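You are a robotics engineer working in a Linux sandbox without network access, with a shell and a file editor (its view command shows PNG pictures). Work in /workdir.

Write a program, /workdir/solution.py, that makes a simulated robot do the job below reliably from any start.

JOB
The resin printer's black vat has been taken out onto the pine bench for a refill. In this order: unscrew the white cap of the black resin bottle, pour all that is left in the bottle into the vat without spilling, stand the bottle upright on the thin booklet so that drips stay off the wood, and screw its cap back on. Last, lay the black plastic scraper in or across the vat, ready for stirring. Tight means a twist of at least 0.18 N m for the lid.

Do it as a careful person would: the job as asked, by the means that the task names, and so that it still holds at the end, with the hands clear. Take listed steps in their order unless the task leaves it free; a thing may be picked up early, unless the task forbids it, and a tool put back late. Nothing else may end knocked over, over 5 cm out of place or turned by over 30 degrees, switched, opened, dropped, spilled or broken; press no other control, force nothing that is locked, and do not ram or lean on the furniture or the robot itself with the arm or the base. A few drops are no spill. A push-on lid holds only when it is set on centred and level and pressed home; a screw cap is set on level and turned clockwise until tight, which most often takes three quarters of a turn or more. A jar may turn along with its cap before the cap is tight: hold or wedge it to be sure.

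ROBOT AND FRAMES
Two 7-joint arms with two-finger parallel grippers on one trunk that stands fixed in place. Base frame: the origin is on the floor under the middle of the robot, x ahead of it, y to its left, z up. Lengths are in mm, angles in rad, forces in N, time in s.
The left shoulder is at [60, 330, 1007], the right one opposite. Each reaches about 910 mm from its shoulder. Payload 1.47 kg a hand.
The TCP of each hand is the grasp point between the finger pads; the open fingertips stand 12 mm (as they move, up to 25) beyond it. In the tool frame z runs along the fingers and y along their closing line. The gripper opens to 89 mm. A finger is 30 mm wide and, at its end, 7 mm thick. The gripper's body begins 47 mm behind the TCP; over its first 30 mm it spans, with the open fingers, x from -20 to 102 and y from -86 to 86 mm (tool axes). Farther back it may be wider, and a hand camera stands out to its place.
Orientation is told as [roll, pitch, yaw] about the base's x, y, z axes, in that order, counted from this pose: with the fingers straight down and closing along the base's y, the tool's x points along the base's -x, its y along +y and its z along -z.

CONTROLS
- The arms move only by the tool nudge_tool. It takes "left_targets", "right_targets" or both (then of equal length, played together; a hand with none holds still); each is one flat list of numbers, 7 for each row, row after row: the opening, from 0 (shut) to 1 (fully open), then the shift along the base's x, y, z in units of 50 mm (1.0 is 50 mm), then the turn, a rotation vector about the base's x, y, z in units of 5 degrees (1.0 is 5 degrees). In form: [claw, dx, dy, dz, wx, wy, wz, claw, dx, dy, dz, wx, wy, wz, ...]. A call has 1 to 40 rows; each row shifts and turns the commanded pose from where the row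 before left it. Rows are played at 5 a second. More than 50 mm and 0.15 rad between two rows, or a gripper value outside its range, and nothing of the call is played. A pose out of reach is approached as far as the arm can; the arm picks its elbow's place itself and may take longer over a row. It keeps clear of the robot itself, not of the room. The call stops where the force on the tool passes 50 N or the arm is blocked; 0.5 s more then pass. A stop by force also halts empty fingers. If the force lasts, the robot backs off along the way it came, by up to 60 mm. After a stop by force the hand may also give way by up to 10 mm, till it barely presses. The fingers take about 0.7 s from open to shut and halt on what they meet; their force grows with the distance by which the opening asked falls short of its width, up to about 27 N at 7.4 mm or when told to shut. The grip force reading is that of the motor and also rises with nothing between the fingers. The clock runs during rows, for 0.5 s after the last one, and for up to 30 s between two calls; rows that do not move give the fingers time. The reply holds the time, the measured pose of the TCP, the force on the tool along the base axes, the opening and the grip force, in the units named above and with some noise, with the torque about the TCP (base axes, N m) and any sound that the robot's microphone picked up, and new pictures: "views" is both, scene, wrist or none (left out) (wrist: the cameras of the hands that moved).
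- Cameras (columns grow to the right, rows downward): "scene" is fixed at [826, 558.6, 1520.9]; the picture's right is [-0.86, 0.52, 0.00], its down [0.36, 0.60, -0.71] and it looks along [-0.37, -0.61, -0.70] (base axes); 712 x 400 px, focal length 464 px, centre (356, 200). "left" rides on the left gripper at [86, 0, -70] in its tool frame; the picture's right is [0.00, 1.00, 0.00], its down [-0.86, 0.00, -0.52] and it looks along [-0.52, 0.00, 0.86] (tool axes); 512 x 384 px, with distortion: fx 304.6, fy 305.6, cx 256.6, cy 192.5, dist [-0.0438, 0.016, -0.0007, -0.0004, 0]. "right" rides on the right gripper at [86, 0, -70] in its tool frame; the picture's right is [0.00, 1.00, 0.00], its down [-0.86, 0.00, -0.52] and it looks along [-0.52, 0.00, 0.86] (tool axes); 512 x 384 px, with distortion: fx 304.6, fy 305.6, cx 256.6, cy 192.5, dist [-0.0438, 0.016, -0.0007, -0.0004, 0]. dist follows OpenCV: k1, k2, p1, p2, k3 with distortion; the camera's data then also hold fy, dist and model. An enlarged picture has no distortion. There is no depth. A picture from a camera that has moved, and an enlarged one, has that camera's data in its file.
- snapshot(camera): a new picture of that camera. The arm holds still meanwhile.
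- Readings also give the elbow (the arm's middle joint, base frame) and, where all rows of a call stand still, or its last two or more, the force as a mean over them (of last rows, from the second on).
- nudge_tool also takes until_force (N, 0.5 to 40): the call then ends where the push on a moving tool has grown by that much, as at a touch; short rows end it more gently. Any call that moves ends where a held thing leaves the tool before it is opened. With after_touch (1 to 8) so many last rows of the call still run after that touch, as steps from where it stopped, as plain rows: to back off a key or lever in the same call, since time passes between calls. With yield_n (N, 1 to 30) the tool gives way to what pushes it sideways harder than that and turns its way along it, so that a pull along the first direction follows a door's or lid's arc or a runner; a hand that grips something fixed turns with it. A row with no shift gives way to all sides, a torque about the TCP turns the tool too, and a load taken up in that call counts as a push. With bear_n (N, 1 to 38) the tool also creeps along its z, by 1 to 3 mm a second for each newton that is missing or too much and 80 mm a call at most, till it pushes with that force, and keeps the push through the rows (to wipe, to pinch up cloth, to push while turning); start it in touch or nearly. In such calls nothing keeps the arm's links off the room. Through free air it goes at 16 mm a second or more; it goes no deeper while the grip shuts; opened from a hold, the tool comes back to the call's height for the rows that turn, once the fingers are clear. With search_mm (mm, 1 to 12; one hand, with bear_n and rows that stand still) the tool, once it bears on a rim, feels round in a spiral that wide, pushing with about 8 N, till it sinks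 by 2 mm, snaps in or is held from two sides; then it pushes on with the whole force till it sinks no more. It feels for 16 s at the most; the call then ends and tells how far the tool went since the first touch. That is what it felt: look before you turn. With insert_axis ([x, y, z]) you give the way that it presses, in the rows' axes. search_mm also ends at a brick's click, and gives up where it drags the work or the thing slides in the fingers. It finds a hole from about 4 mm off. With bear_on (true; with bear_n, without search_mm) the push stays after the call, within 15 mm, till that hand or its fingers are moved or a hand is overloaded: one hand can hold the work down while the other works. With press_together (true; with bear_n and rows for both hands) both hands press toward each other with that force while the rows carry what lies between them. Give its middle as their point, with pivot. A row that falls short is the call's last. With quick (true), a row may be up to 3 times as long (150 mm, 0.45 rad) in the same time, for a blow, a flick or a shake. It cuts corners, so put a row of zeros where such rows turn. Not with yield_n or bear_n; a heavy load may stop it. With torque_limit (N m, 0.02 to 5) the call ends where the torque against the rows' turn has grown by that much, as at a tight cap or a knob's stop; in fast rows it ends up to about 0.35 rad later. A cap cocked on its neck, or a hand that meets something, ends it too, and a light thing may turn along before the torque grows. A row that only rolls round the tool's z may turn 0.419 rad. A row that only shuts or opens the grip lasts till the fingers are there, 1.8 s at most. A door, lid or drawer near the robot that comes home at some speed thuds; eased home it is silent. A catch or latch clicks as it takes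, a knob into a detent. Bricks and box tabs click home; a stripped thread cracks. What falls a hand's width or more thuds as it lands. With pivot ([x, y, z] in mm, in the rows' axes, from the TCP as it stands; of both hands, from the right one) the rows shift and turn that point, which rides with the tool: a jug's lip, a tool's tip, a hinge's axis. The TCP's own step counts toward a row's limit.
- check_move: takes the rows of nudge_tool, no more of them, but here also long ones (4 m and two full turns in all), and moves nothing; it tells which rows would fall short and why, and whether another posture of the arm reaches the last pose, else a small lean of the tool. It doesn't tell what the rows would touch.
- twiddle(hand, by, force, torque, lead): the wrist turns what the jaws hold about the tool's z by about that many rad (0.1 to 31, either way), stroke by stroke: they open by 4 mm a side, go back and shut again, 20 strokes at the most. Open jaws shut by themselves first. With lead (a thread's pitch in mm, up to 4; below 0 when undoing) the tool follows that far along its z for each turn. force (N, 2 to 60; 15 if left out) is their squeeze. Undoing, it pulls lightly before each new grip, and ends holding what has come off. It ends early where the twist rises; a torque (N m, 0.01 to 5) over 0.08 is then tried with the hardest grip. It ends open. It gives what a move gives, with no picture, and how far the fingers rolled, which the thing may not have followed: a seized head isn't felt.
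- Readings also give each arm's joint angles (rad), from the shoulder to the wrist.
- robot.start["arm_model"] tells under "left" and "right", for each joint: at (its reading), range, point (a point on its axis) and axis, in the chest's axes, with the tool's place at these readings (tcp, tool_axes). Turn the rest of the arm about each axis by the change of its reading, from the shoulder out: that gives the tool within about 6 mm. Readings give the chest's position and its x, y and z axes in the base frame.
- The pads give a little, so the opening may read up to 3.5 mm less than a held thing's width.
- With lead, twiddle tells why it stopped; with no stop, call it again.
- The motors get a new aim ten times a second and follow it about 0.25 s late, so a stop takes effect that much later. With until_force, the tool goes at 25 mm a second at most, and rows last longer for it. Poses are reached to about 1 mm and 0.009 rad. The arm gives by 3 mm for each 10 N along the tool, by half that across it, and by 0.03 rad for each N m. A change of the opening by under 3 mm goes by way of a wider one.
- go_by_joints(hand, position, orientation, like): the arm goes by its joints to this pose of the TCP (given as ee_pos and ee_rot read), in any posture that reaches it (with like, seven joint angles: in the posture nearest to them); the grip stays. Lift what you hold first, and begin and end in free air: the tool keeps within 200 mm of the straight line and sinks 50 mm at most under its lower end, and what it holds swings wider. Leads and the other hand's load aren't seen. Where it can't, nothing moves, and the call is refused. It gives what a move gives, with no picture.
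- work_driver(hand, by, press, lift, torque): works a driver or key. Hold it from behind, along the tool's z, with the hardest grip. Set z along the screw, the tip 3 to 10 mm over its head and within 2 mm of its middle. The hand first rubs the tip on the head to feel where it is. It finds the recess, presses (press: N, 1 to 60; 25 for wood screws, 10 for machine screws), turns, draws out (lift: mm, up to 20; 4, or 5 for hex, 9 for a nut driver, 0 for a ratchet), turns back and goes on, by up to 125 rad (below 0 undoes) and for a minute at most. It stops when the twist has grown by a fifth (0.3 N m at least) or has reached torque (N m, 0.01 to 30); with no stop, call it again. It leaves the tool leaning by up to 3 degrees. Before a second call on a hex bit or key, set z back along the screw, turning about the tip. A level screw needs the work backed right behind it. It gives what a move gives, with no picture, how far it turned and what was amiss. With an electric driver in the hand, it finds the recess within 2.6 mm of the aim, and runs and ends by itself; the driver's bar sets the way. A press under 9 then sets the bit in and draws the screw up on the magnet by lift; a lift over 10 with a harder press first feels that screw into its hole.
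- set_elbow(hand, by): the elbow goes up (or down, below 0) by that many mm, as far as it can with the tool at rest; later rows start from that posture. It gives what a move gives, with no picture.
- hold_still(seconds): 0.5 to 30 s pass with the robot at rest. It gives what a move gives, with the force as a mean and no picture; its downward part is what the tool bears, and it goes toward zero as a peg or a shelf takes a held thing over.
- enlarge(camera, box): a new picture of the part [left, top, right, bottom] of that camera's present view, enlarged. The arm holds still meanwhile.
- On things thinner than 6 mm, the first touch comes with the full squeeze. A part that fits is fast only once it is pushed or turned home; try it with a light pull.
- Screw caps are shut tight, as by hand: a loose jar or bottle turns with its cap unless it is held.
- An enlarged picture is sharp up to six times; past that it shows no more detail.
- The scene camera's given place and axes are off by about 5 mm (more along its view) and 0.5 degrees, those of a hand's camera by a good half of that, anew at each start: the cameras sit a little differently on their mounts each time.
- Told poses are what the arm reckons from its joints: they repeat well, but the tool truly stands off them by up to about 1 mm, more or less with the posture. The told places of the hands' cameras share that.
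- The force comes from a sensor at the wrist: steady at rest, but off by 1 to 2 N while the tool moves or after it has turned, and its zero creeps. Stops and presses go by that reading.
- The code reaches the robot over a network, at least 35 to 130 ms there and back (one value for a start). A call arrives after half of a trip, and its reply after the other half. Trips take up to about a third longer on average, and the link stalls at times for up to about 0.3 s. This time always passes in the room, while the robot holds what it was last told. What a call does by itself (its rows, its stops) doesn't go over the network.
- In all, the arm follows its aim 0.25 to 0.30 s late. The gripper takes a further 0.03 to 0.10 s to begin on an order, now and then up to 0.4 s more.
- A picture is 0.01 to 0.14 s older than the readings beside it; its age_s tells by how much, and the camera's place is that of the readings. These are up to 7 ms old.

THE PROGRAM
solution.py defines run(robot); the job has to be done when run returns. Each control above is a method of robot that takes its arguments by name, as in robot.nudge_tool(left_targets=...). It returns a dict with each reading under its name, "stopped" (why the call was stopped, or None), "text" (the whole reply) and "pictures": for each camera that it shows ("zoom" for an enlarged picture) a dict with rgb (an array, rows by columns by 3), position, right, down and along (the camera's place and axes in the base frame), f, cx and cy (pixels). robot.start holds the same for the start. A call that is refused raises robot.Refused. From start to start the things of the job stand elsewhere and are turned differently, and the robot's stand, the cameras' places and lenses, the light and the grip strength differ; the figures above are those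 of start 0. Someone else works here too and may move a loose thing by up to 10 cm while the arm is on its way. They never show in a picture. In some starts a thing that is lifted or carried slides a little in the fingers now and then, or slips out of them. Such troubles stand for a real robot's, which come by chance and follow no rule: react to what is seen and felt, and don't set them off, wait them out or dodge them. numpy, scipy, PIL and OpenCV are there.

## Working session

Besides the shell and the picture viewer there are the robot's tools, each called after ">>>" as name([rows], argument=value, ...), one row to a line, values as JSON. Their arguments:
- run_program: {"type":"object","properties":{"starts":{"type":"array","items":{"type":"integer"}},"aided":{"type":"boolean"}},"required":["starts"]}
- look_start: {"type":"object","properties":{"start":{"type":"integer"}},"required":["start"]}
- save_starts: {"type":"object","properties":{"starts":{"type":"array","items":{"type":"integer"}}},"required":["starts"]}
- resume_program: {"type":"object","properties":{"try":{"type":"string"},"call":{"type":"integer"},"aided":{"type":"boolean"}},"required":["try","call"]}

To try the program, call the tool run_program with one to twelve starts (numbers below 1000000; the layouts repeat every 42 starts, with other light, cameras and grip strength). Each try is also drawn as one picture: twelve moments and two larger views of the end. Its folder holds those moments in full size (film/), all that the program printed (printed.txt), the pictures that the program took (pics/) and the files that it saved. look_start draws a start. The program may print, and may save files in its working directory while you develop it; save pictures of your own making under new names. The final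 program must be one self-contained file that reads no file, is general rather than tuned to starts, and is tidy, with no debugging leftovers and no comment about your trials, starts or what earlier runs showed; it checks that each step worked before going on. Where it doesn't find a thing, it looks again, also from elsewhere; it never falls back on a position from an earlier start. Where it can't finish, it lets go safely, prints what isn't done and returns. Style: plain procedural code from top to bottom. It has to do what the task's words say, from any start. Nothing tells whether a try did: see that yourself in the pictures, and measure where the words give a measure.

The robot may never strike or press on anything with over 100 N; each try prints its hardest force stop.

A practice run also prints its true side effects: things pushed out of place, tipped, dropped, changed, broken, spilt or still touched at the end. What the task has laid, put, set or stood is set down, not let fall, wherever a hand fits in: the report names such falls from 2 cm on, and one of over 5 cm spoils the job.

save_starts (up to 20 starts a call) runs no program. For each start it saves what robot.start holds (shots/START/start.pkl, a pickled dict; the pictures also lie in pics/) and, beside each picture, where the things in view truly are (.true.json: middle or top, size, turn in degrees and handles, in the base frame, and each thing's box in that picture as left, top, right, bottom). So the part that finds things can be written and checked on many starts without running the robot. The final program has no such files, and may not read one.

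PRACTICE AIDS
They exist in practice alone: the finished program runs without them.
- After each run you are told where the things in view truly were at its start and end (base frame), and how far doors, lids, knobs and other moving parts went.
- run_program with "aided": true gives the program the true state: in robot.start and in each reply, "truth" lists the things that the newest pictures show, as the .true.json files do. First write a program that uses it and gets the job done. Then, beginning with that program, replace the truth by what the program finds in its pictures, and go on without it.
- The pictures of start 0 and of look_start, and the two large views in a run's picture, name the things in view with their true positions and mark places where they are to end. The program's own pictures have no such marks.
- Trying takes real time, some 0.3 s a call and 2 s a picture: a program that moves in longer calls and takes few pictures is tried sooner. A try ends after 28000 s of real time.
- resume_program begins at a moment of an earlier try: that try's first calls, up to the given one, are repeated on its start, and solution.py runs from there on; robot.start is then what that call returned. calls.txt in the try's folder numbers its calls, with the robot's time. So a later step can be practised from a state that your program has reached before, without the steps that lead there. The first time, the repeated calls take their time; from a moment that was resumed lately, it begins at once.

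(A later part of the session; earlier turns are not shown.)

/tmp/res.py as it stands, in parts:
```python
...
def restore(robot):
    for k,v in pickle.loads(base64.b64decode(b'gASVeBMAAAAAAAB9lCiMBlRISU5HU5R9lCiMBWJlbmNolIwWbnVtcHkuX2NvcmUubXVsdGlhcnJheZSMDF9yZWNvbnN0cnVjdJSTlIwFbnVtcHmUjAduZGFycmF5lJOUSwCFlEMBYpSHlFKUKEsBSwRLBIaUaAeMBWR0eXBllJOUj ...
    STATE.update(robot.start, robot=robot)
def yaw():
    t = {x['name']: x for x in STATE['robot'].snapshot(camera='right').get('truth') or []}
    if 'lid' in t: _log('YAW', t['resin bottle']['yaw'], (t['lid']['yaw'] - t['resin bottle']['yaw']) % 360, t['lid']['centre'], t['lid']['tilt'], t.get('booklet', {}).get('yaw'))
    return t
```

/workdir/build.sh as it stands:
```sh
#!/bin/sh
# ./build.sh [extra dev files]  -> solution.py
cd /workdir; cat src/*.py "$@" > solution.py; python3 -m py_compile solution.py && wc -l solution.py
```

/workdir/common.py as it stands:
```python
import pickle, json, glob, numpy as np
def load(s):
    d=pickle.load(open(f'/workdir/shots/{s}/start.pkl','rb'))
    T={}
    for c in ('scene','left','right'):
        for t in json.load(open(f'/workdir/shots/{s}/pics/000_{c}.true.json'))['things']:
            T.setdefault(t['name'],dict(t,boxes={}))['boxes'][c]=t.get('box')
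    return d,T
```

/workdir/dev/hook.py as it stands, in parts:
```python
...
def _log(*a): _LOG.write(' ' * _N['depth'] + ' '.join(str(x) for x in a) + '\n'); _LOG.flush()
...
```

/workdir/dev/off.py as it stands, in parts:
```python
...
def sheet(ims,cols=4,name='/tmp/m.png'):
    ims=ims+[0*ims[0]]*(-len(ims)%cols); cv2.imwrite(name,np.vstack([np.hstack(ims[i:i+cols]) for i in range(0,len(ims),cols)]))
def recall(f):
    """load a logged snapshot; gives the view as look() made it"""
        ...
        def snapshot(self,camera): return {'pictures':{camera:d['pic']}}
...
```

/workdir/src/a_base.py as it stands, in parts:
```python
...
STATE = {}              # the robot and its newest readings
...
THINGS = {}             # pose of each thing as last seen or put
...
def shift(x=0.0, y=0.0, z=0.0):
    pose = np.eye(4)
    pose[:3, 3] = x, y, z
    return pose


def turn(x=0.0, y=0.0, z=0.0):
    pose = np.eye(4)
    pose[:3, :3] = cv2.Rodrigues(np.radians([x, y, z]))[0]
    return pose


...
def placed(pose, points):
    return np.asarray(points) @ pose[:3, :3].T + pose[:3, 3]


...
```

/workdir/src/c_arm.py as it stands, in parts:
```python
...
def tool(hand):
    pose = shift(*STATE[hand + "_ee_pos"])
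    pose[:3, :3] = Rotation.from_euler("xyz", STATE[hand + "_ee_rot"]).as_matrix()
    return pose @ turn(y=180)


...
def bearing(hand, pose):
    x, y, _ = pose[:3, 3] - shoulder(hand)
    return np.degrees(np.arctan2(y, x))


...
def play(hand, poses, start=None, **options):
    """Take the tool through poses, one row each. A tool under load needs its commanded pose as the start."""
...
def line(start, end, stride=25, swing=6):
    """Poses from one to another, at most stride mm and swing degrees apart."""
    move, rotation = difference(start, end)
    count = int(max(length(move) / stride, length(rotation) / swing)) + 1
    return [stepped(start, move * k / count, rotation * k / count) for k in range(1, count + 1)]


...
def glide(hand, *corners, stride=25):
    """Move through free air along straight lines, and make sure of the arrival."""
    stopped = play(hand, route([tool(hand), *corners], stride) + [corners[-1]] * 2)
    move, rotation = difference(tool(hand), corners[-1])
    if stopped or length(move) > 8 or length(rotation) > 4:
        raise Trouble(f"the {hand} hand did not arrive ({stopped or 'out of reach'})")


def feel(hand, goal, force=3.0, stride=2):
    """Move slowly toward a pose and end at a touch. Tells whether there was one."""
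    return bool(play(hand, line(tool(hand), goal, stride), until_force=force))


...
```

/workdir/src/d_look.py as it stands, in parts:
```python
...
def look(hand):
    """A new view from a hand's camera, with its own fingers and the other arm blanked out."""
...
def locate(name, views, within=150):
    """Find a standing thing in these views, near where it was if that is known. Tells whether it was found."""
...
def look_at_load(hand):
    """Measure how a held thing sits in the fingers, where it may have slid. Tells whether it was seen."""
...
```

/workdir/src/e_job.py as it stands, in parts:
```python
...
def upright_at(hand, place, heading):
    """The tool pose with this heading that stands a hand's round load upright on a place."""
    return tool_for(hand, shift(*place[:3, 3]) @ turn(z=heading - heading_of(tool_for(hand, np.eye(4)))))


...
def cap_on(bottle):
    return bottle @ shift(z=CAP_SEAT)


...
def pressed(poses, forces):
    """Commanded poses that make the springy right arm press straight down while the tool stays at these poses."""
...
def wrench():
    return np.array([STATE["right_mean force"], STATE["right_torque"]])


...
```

```bash
cd /workdir && grep -A1 "^uv" runs/016_start2/log.txt | cut -c1-200; grep -h "< cap.*\[-1[0-9]" runs/01[125]*/log.txt | cut -c1-100; cat > /tmp/x.py <<'EOF'
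def run(robot):
    restore(robot); look_at_load('right'); locate('bottle',[look('right')])
    heading=bearing('right',THINGS['bottle']); seat=upright_at('right',cap_on(THINGS['bottle']),heading); R=turn(z=heading)[:3,:3]
    glide('right',shift(z=30)@seat,stride=12); glide('right',shift(z=17)@seat,stride=6)
    p=robot.snapshot(camera='scene')['pictures']['scene']; q=np.array([p['right'],p['down'],p['along']])@(placed(THINGS['bottle'],[0,0,160])-p['position']); uv=p['f']*q[:2]/q[2]+[p['cx'],p['cy']]
    p=robot.enlarge(camera='scene',box=[int(uv[0]-40),int(uv[1]-30),int(uv[0]+40),int(uv[1]+30)])['pictures']['zoom']; cv2.imwrite('zoom.png',p['rgb'][...,::-1]); pickle.dump(p,open('zoom.pkl','wb')); look('right')
    for a,b in ((0,0),(-2,0),(4,0),(2,3),(2,-2),(0,2),(4,-2),(0,0)):
        g=shift(*(R@[a,b,0]))@seat
        glide('right',shift(z=18)@g,stride=6); w0=wrench(); hit=feel('right',shift(z=6.5)@g,2.0)
        if hit:
            here=tool('right'); c=pressed([here],[14])[0]; play('right',line(here,c,4)+[c]*4); f,t=wrench()-w0
            m=1000*t+np.cross(tool('right')[:3,3]-placed(THINGS['bottle'],[0,0,157.5]),f); cop=R[:2,:2].T@np.array([-m[1],m[0]])/f[2]
            _log('PECK',a,b,R.T@(tool('right')-seat)[:3,3],'cop',cop,'f',R.T@f)
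            play('right',line(c,tool('right'),8),start=c)
        else: _log('PECK in',a,b)
        glide('right',shift(z=18)@g,stride=6)
        t=yaw(); _log('BOTTLE',t['resin bottle']['centre'])
    feel('right',shift(z=6.5)@g,2.0)
    play('right',[tool('right')]*10,bear_n=8,search_mm=4,insert_axis=[0,0,-1]); _log('SEARCH',STATE['text'][:400],R.T@(tool('right')-seat)[:3,3])
    t=yaw(); _log('BOTTLE',t['resin bottle']['centre'],t['resin bottle']['tilt'])
EOF
./build.sh dev/hook.py /tmp/res.py /tmp/x.py
```

```text
uv [526.8  75.2]
566 is not a number from 0 to 512
  < cap <685,226,779 h-4 t0> ERR [-0.3  0.4 -1. ] truetilt 0 [-17.    0.6  25.1]
 < cap <686,-218,969 h-34 t0> ERR [ 0.5  0.1 -1.4] truetilt 0 [-17.2   0.3  25.7]
  < cap <698,216,780 h2 t0> ERR [ 0.2  1.2 -0.2] truetilt 0 [-17.7  -0.   25.1]
 < cap <820,-216,969 h-30 t0> ERR [ 0.9  0.7 -0.6] truetilt 0 [-17.3  -0.2  25.6]
  < cap <603,241,779 h1 t0> ERR [-0.6  0.6 -0.6] truetilt 0 [-16.8  -0.1  25.7]
 < cap <592,-188,969 h-31 t0> ERR [ 0.5  0.4 -1.1] truetilt 4 [-17.9  -0.3  24.1]
  < cap <686,228,779 h6 t0> ERR [ 1.  -0.9 -1.2] truetilt 0 [-17.3   0.4  25.9]
 < cap <648,-216,968 h-26 t0> ERR [-0.1 -1.5 -1.6] truetilt 0 [-17.7   0.5  26.4]
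 < cap <647,-217,968 h-25 t0> ERR [ 0.2 -1.3 -2.6] truetilt 0 [-18.    0.6  26.7]
  < cap <638,275,779 h4 t0> ERR [ 0.1  0.7 -1.6] truetilt 0 [-16.1   0.2  25.6]
 < cap <701,-164,968 h-27 t0> ERR [ 0.1 -0.  -1.8] truetilt 0 [-16.3   0.   25.7]
  < cap <704,190,779 h-3 t0> ERR [-0.5  0.5 -1. ] truetilt 0 [-16.3  -0.3  26.3]
 < cap <684,-203,969 h-30 t0> ERR [ 0.1 -0.2 -1.3] truetilt 4 [-16.8  -0.1  26.2]
 < cap <686,-205,969 h-30 t0> ERR [ 0.6  0.2 -1.5] truetilt 4 [-16.5   0.1  26.5]
 < cap <685,-204,968 h-30 t0> ERR [ 0.5 -0.1 -2. ] truetilt 4 [-16.9   0.1  26.3]
  < cap <604,283,779 h6 t0> ERR [-0.1  0.1 -0.7] truetilt 0 [-17.4  -0.   26.7]
 < cap <642,-208,970 h-31 t0> ERR [ 0.8  0.3 -1.2] truetilt 0 [-17.6   0.   27. ]
1413 solution.py
```

>>> resume_program(try="015_start2", call=112, aided=true)

```text
start 2: the program ran to its end; ended at 299 s after 56 calls; force stops 0; side effects: resin bottle/cap is still touched; picture: runs/017_start2/film.png
truly, at the start (base frame, mm): resin bottle middle [706.0, 185.0, 859.0], turned 13.0 degrees; resin vat middle [570.0, 50.0, 795.0], turned 90.0 degrees; booklet middle [736.0, -193.0, 782.0], turned -168.0 degrees; plastic scraper middle [792.0, -14.0, 786.0], turned -175.0 degrees; lid middle [706.0, 185.0, 933.0], turned 13.0 degrees
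truly, at the end (base frame, mm): resin bottle middle [735.0, -195.0, 863.0], turned -9.0 degrees; resin vat middle [570.0, 50.0, 795.0], turned 90.0 degrees; booklet middle [736.0, -193.0, 782.0], turned -168.0 degrees; plastic scraper middle [792.0, -14.0, 786.0], turned -175.0 degrees; lid middle [736.0, -194.0, 940.0], turned -109.0 degrees; wash and cure station power switch middle [895.0, -60.0, 826.0], turned to -7.0 degrees (shut -7.0, open 7.0); wash and cure station start button middle [897.0, -5.0, 832.0], slid to -0.0 (shut 0.0, open 3.0); wash and cure station door middle [901.0, 52.0, 1127.0], turned to 0.0 degrees (shut 0.0, open 110.0); tile case front clasp middle [756.0, 493.0, 966.0], turned to -0.0 degrees (shut 0.0, open 60.0); wash and cure station mode dial middle [889.0, 150.0, 844.0], turned to -0.0 degrees (shut 0.0, open 70.0); plywood card middle [687.0, 372.0, 806.0], turned 1.0 degrees; plywood card middle [690.0, 373.0, 802.0], turned 1.0 degrees; plywood card middle [690.0, 373.0, 798.0], turned -1.0 degrees; wash tub middle [1042.0, 55.0, 1105.0], turned -90.0 degrees; plywood card middle [687.0, 372.0, 790.0], turned -1.0 degrees; plywood card middle [688.0, 371.0, 786.0], turned 0.0 degrees
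truly, parts that move: wash and cure station power switch turns from -7 (shut) to 7 (open) degrees: -7 at the start, -7 to -7 on the way, -7 at the end; wash and cure station start button slides from 0 (shut) to 3 (open) mm: -0 at the start, -0 to -0 on the way, -0 at the end; wash and cure station door turns from 0 (shut) to 110 (open) degrees: 0 at the start, 0 to 0 on the way, 0 at the end; tile case front clasp turns from 0 (shut) to 60 (open) degrees: -0 at the start, -0 to -0 on the way, -0 at the end; wash and cure station mode dial turns from 0 (shut) to 70 (open) degrees: -0 at the start, -0 to -0 on the way, -0 at the end
```

```bash
cd /workdir && grep "PECK\|BOTTLE\|YAW" runs/017_start2/log.txt | tr -s ' ' | cut -c1-90 | paste - - - ; grep -B1 -A6 SEARCH runs/017_start2/log.txt | cut -c1-300
```

```text
PECK in 0 0	YAW -20.0 271.0 [734.0, -194.0, 957.0] 4 -168.0	BOTTLE [735.0, -194.0, 863.0]
PECK -2 0 [-2.5 0.4 11.8] cop [14.3 -2.1] f [ 0.9 0.1 12.7]	YAW -20.0 272.0 [732.0, -195.0, 956.0] 4 -168.0	BOTTLE [735.0, -195.0, 863.0]
PECK 4 0 [ 3.8 0.3 10.1] cop [-3. -7.9] f [ 0.9 -0.1 13.1]	YAW -20.0 271.0 [738.0, -193.0, 956.0] 4 -168.0	BOTTLE [734.0, -195.0, 863.0]
PECK 2 3 [ 1.1 2.4 10.9] cop [ 12.4 -14.4] f [ 0.9 -0.1 12.7]	YAW -20.0 271.0 [736.0, -191.0, 956.0] 4 -168.0	BOTTLE [734.0, -194.0, 863.0]
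PECK 2 -2 [ 1.2 -1.4 10.3] cop [ 2.5 17.4] f [ 0.5 0.1 12. ]	YAW -20.0 271.0 [737.0, -196.0, 956.0] 3 -168.0	BOTTLE [734.0, -195.0, 863.0]
PECK 0 2 [-0.7 1.9 10.8] cop [ 6.6 -11.9] f [ 1.3 -0.6 12.4]	YAW -20.0 271.0 [734.0, -193.0, 956.0] 4 -168.0	BOTTLE [733.0, -195.0, 863.0]
PECK 4 -2 [ 2.7 -1.5 10.2] cop [-3.3 13. ] f [ 1.3 0.7 12.5]	YAW -20.0 271.0 [739.0, -195.0, 956.0] 3 -168.0	BOTTLE [733.0, -195.0, 863.0]
PECK 0 0 [-2.7 -0.2 2.2] cop [6. 9.5] f [ 0.1 -0.1 10.2]	YAW -19.0 270.0 [734.0, -195.0, 957.0] 1 -168.0	BOTTLE [732.0, -196.0, 879.0]
YAW -9.0 260.0 [736.0, -194.0, 940.0] 1 -168.0	BOTTLE [735.0, -195.0, 863.0] 1	
[45] t299 nudg r <732,-195,962 h12 t41> F[-0.48, -0.18, 7.12] T[0.08, -0.04, -0.01] w35.1 q[-0.2  0.4  0.4  1.9 -0.5  0.2  0.3]  
SEARCH time: 298.7
left_ee_pos: [560.0, 230.6, 1159.6]
left_ee_rot: [0.002, 0.854, 2.88]
left_wrist_force: [-0.5, -0.3, 0.5]
left_mean force: [-0.63, -0.35, 0.54]
left_torque: [0.03, 0.01, 0.06]
left_gripper_width: 54.5
```

View /workdir/runs/017_start2/zoom.png

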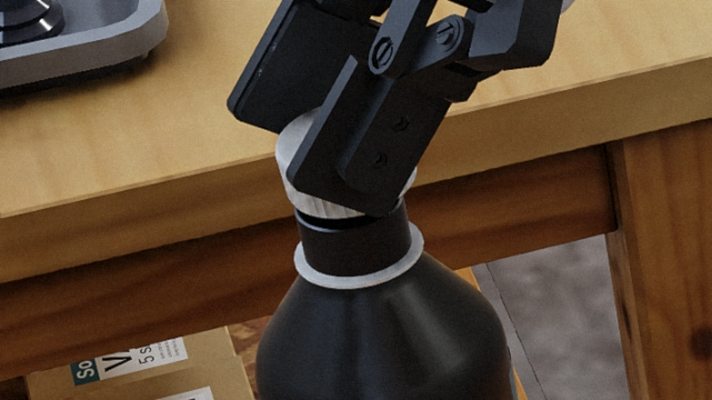

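```bash
cd /workdir
ls runs/015_start0/film | tail -5; python3 - <<'EOF'
import cv2
im=cv2.imread('/workdir/runs/015_start0/film.png'); print(im.shape)
h=im.shape[0]; cv2.imwrite('/tmp/m.png',im[int(h*.6):])
EOF
```

```text
07_173s.png
08_211s.png
09_265s.png
10_318s.png
11_394s.png
(1000, 1280, 3)
```

View /tmp/m.png

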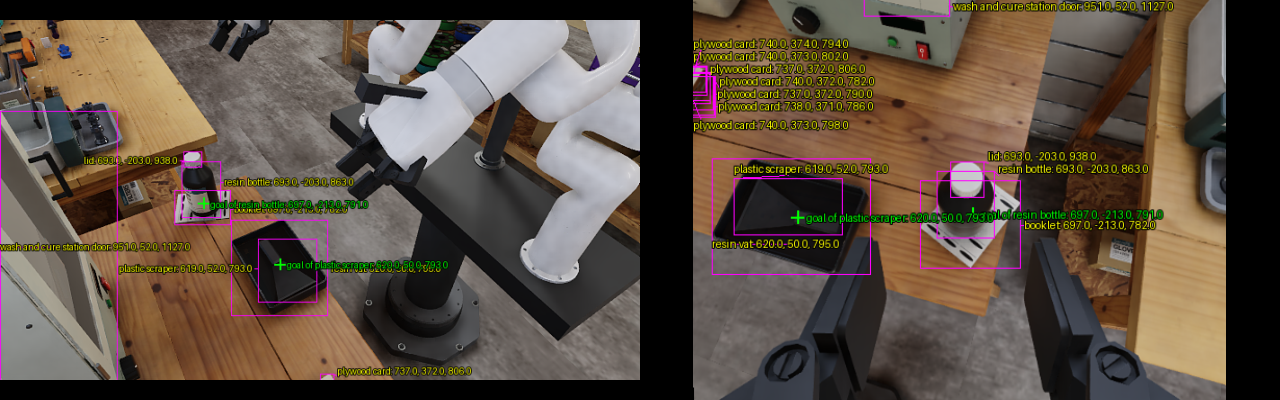

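```bash
cd /workdir && for f in runs/01[125]*/log.txt; do echo $f; sed -n '/^> pour/,/^> stand_on/p' $f | grep "nudg r" | sed -e 's/ q\[.*//; s/.*nudg r//' | (sed -n '2p;$p') | paste - -; done; cat > /tmp/t.py <<'EOF'
exec(open('/workdir/dev/off.py').read())
ims=[]
for f in ('015_start7/57','015_start7/85','015_start7/66','015_start7/69','015_start7/72','015_start7/75'):
    v=recall(f); ims.append((255*(v['lens']['rgb'][...,::-1]/255)**.7).astype(np.uint8))
sheet(ims,3)
EOF
python3 /tmp/t.py
```

```text
runs/011_start5/log.txt
 <610,64,918 h52 t79> F[-0.33, 0.04, -1.26] T[0.0, -0.02, -0.03] w68.9	 <610,63,918 h52 t79> F[-1.0, 0.1, -0.7] T[0.0, -0.04, -0.12] w68.9
runs/012_start23/log.txt
 <608,63,913 h52 t81> F[-0.08, 0.09, -0.83] T[-0.04, 0.04, -0.01] w70.5	 <608,63,914 h52 t81> F[0.0, 0.0, -0.2] T[-0.03, 0.05, 0.0] w70.5
runs/012_start7/log.txt
 <607,63,916 h52 t77> F[0.07, -0.09, -1.41] T[0.04, -0.03, 0.02] w68.8	 <607,63,916 h53 t77> F[0.4, -0.3, -0.3] T[0.0, 0.02, 0.09] w68.8
runs/015_start0/log.txt
 <605,64,914 h53 t80> F[-0.26, -0.18, -1.12] T[-0.01, 0.0, -0.01] w70.3	 <605,63,914 h53 t79> F[-0.3, -0.1, -0.7] T[0.03, -0.03, -0.03] w69.5
runs/015_start1/log.txt
 <605,109,913 h56 t76> F[-0.1, 0.16, -1.53] T[0.02, -0.01, 0.02] w69.2	 <604,108,913 h56 t75> F[-0.1, 0.0, -0.7] T[0.01, -0.01, 0.0] w69.2
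runs/015_start2/log.txt
 <556,60,914 h55 t81> F[-0.06, -0.06, -1.13] T[0.0, 0.01, 0.03] w69.6	 <556,59,911 h55 t80> F[0.0, -0.2, -0.3] T[-0.01, 0.02, 0.03] w68.7
runs/015_start3/log.txt
 <556,12,915 h51 t80> F[0.1, -0.08, -1.39] T[0.03, -0.02, 0.0] w70.4	 <555,13,914 h52 t81> F[-0.2, -0.1, -0.7] T[0.02, -0.02, -0.03] w70.4
runs/015_start4/log.txt
 <633,122,915 h55 t80> F[-0.31, 0.13, -1.2] T[0.01, -0.01, -0.04] w71.3	 <632,121,915 h55 t80> F[0.1, 0.4, -0.6] T[0.0, -0.01, -0.03] w71.3
runs/015_start7/log.txt
 <607,61,914 h52 t81> F[-0.13, -0.18, -1.43] T[0.03, -0.04, -0.02] w69.1	 <606,61,914 h53 t81> F[-0.2, -0.4, -0.7] T[0.04, -0.03, 0.02] w69.1
```

View /tmp/m.png

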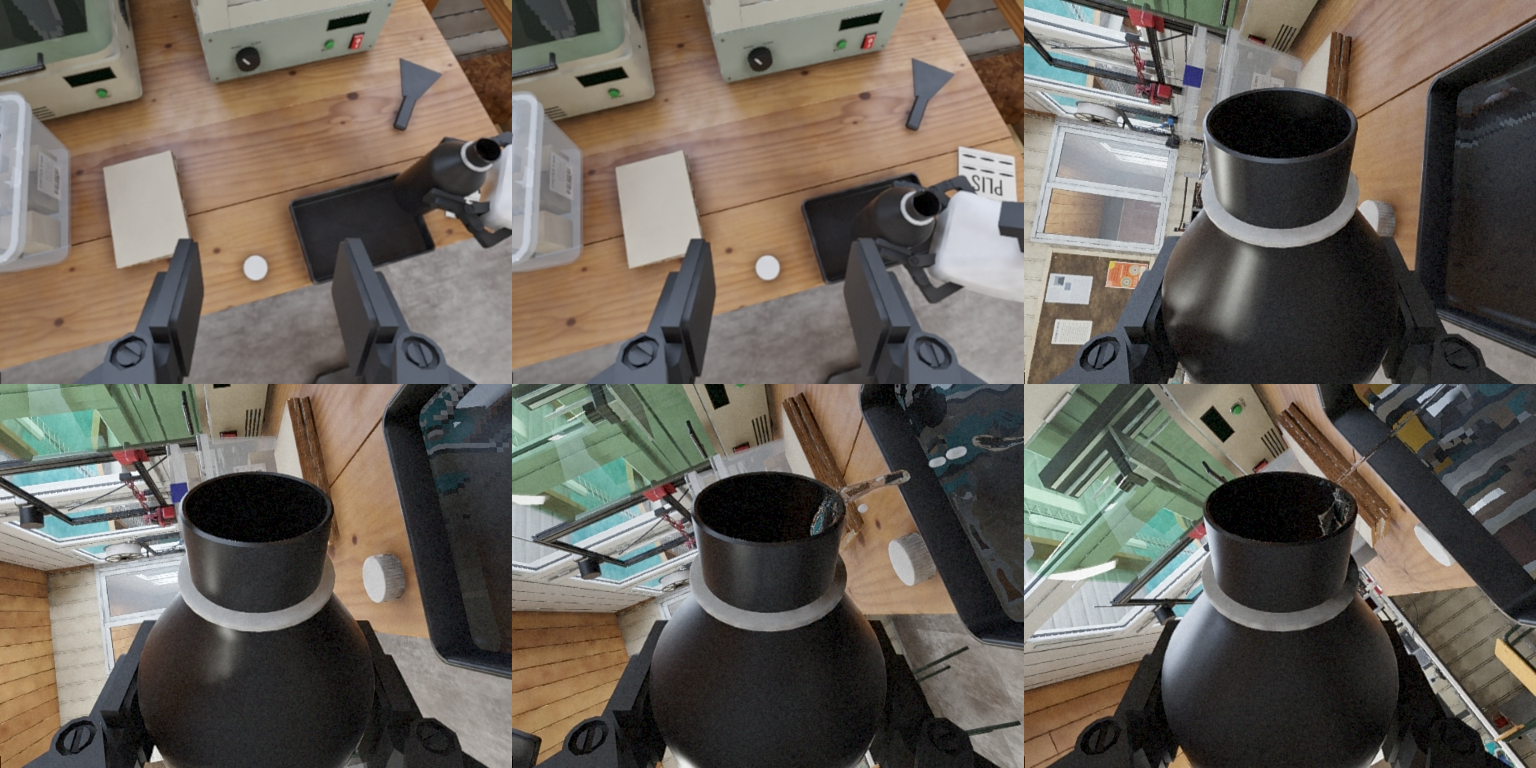

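```bash
cd /workdir && grep -h -B1 "< bottle <" runs/015_start1/log.txt | grep -v "^--" | sed 's/.*fit (<.*>,/fit /' | paste - - | tr -s ' ' | cut -c1-140; echo;  grep -h -B1 "< bottle <" runs/015_start2/log.txt | grep -v "^--" | sed 's/.*fit (<.*>,/fit /' | paste - - | tr -s ' ' | cut -c1-140 | tail -7
```

```text
fit 0.65,0.74) 	 < bottle <798,116,779 h18 t0> ERR [ 0.3 -0. -0.7] truetilt 0 [-87. -0.3 13.7]
fit 0.66,0.70) 	 < bottle <798,117,796 h18 t0> ERR [ 0.1 0.6 -0.5] truetilt 0 [-86.3 -0.3 14.3]
fit 0.66,0.10) 	 < bottle <653,282,797 h33 t3> ERR [ 0.6 1.1 -0.3] truetilt 0 [-84.9 -1.1 19.2]
fit 0.76,0.04) 	 < bottle <651,280,781 h33 t1> ERR [-0.2 2.1 0.4] truetilt 3 [-84.5 -2.4 20.7]
fit 0.71,0.69) 	 < bottle <645,7,824 h29 t2> ERR [ 0.2 -0.2 -0.6] truetilt 2 [-85.7 0.8 20.8]
fit 0.72,0.71) 	 < bottle <605,108,824 h29 t0> ERR [ 0.3 0.2 -0.6] truetilt 0 [-85.6 0.9 21.2]
fit 0.71,0.72) 	 < bottle <522,182,850 h25 t43> ERR [-0.2 -0.1 -0.6] truetilt 43 [-85.8 0.9 20.3]
fit 0.72,0.63) 	 < bottle <504,218,870 h156 t73> ERR [ 0.5 1.3 -0. ] truetilt 73 [-85.4 -0.8 21.9]
fit 0.72,0.61) 	 < bottle <511,229,897 h129 t89> ERR [0.4 1.3 0. ] truetilt 91 [-85.2 -1.2 21.4]
fit 0.72,0.60) 	 < bottle <529,231,918 h112 t75> ERR [1.3 1.1 1.4] truetilt 104 [-85.6 -3.4 21.7]
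fit 0.73,0.57) 	 < bottle <561,223,931 h97 t58> ERR [ 0.5 1.4 -0.4] truetilt 121 [-85.5 -0.8 22.3]
fit 0.73,0.70) 	 < bottle <605,107,825 h29 t1> ERR [ 0.8 0.9 -0.6] truetilt 1 [-85.5 0.9 21.9]
fit 0.72,0.70) 	 < bottle <750,-155,800 h2 t1> ERR [ 0.6 0.3 -0.5] truetilt 0 [-85.4 0.4 20.8]

fit 0.73,0.70) 	 < bottle <470,132,851 h4 t45> ERR [-0.9 0.8 -0.1] truetilt 44 [-88.6 -1.2 15.7]
fit 0.73,0.65) 	 < bottle <447,162,875 h148 t74> ERR [-0.7 0.1 -0. ] truetilt 74 [-88.7 -0.4 14.4]
fit 0.75,0.62) 	 < bottle <453,171,906 h133 t87> ERR [-0.2 1.2 0.6] truetilt 93 [-88.3 -0.8 16. ]
fit 0.75,0.57) 	 < bottle <468,169,926 h124 t72> ERR [-0. 0.5 0.6] truetilt 107 [-88.2 -0.1 16. ]
fit 0.74,0.10) 	 < bottle <502,154,944 h114 t53> ERR [1.3 2.1 0.6] truetilt 127 [-83.8 -1.4 16.4]
fit 0.75,0.68) 	 < bottle <556,59,825 h3 t0> ERR [ 0.2 0.7 -0.8] truetilt 0 [-84.1 -0.5 15.2]
fit 0.72,0.70) 	 < bottle <729,-195,798 h-27 t2> ERR [ 1.2 1.3 -1.4] truetilt 2 [-87.1 -1.3 9.4]
```

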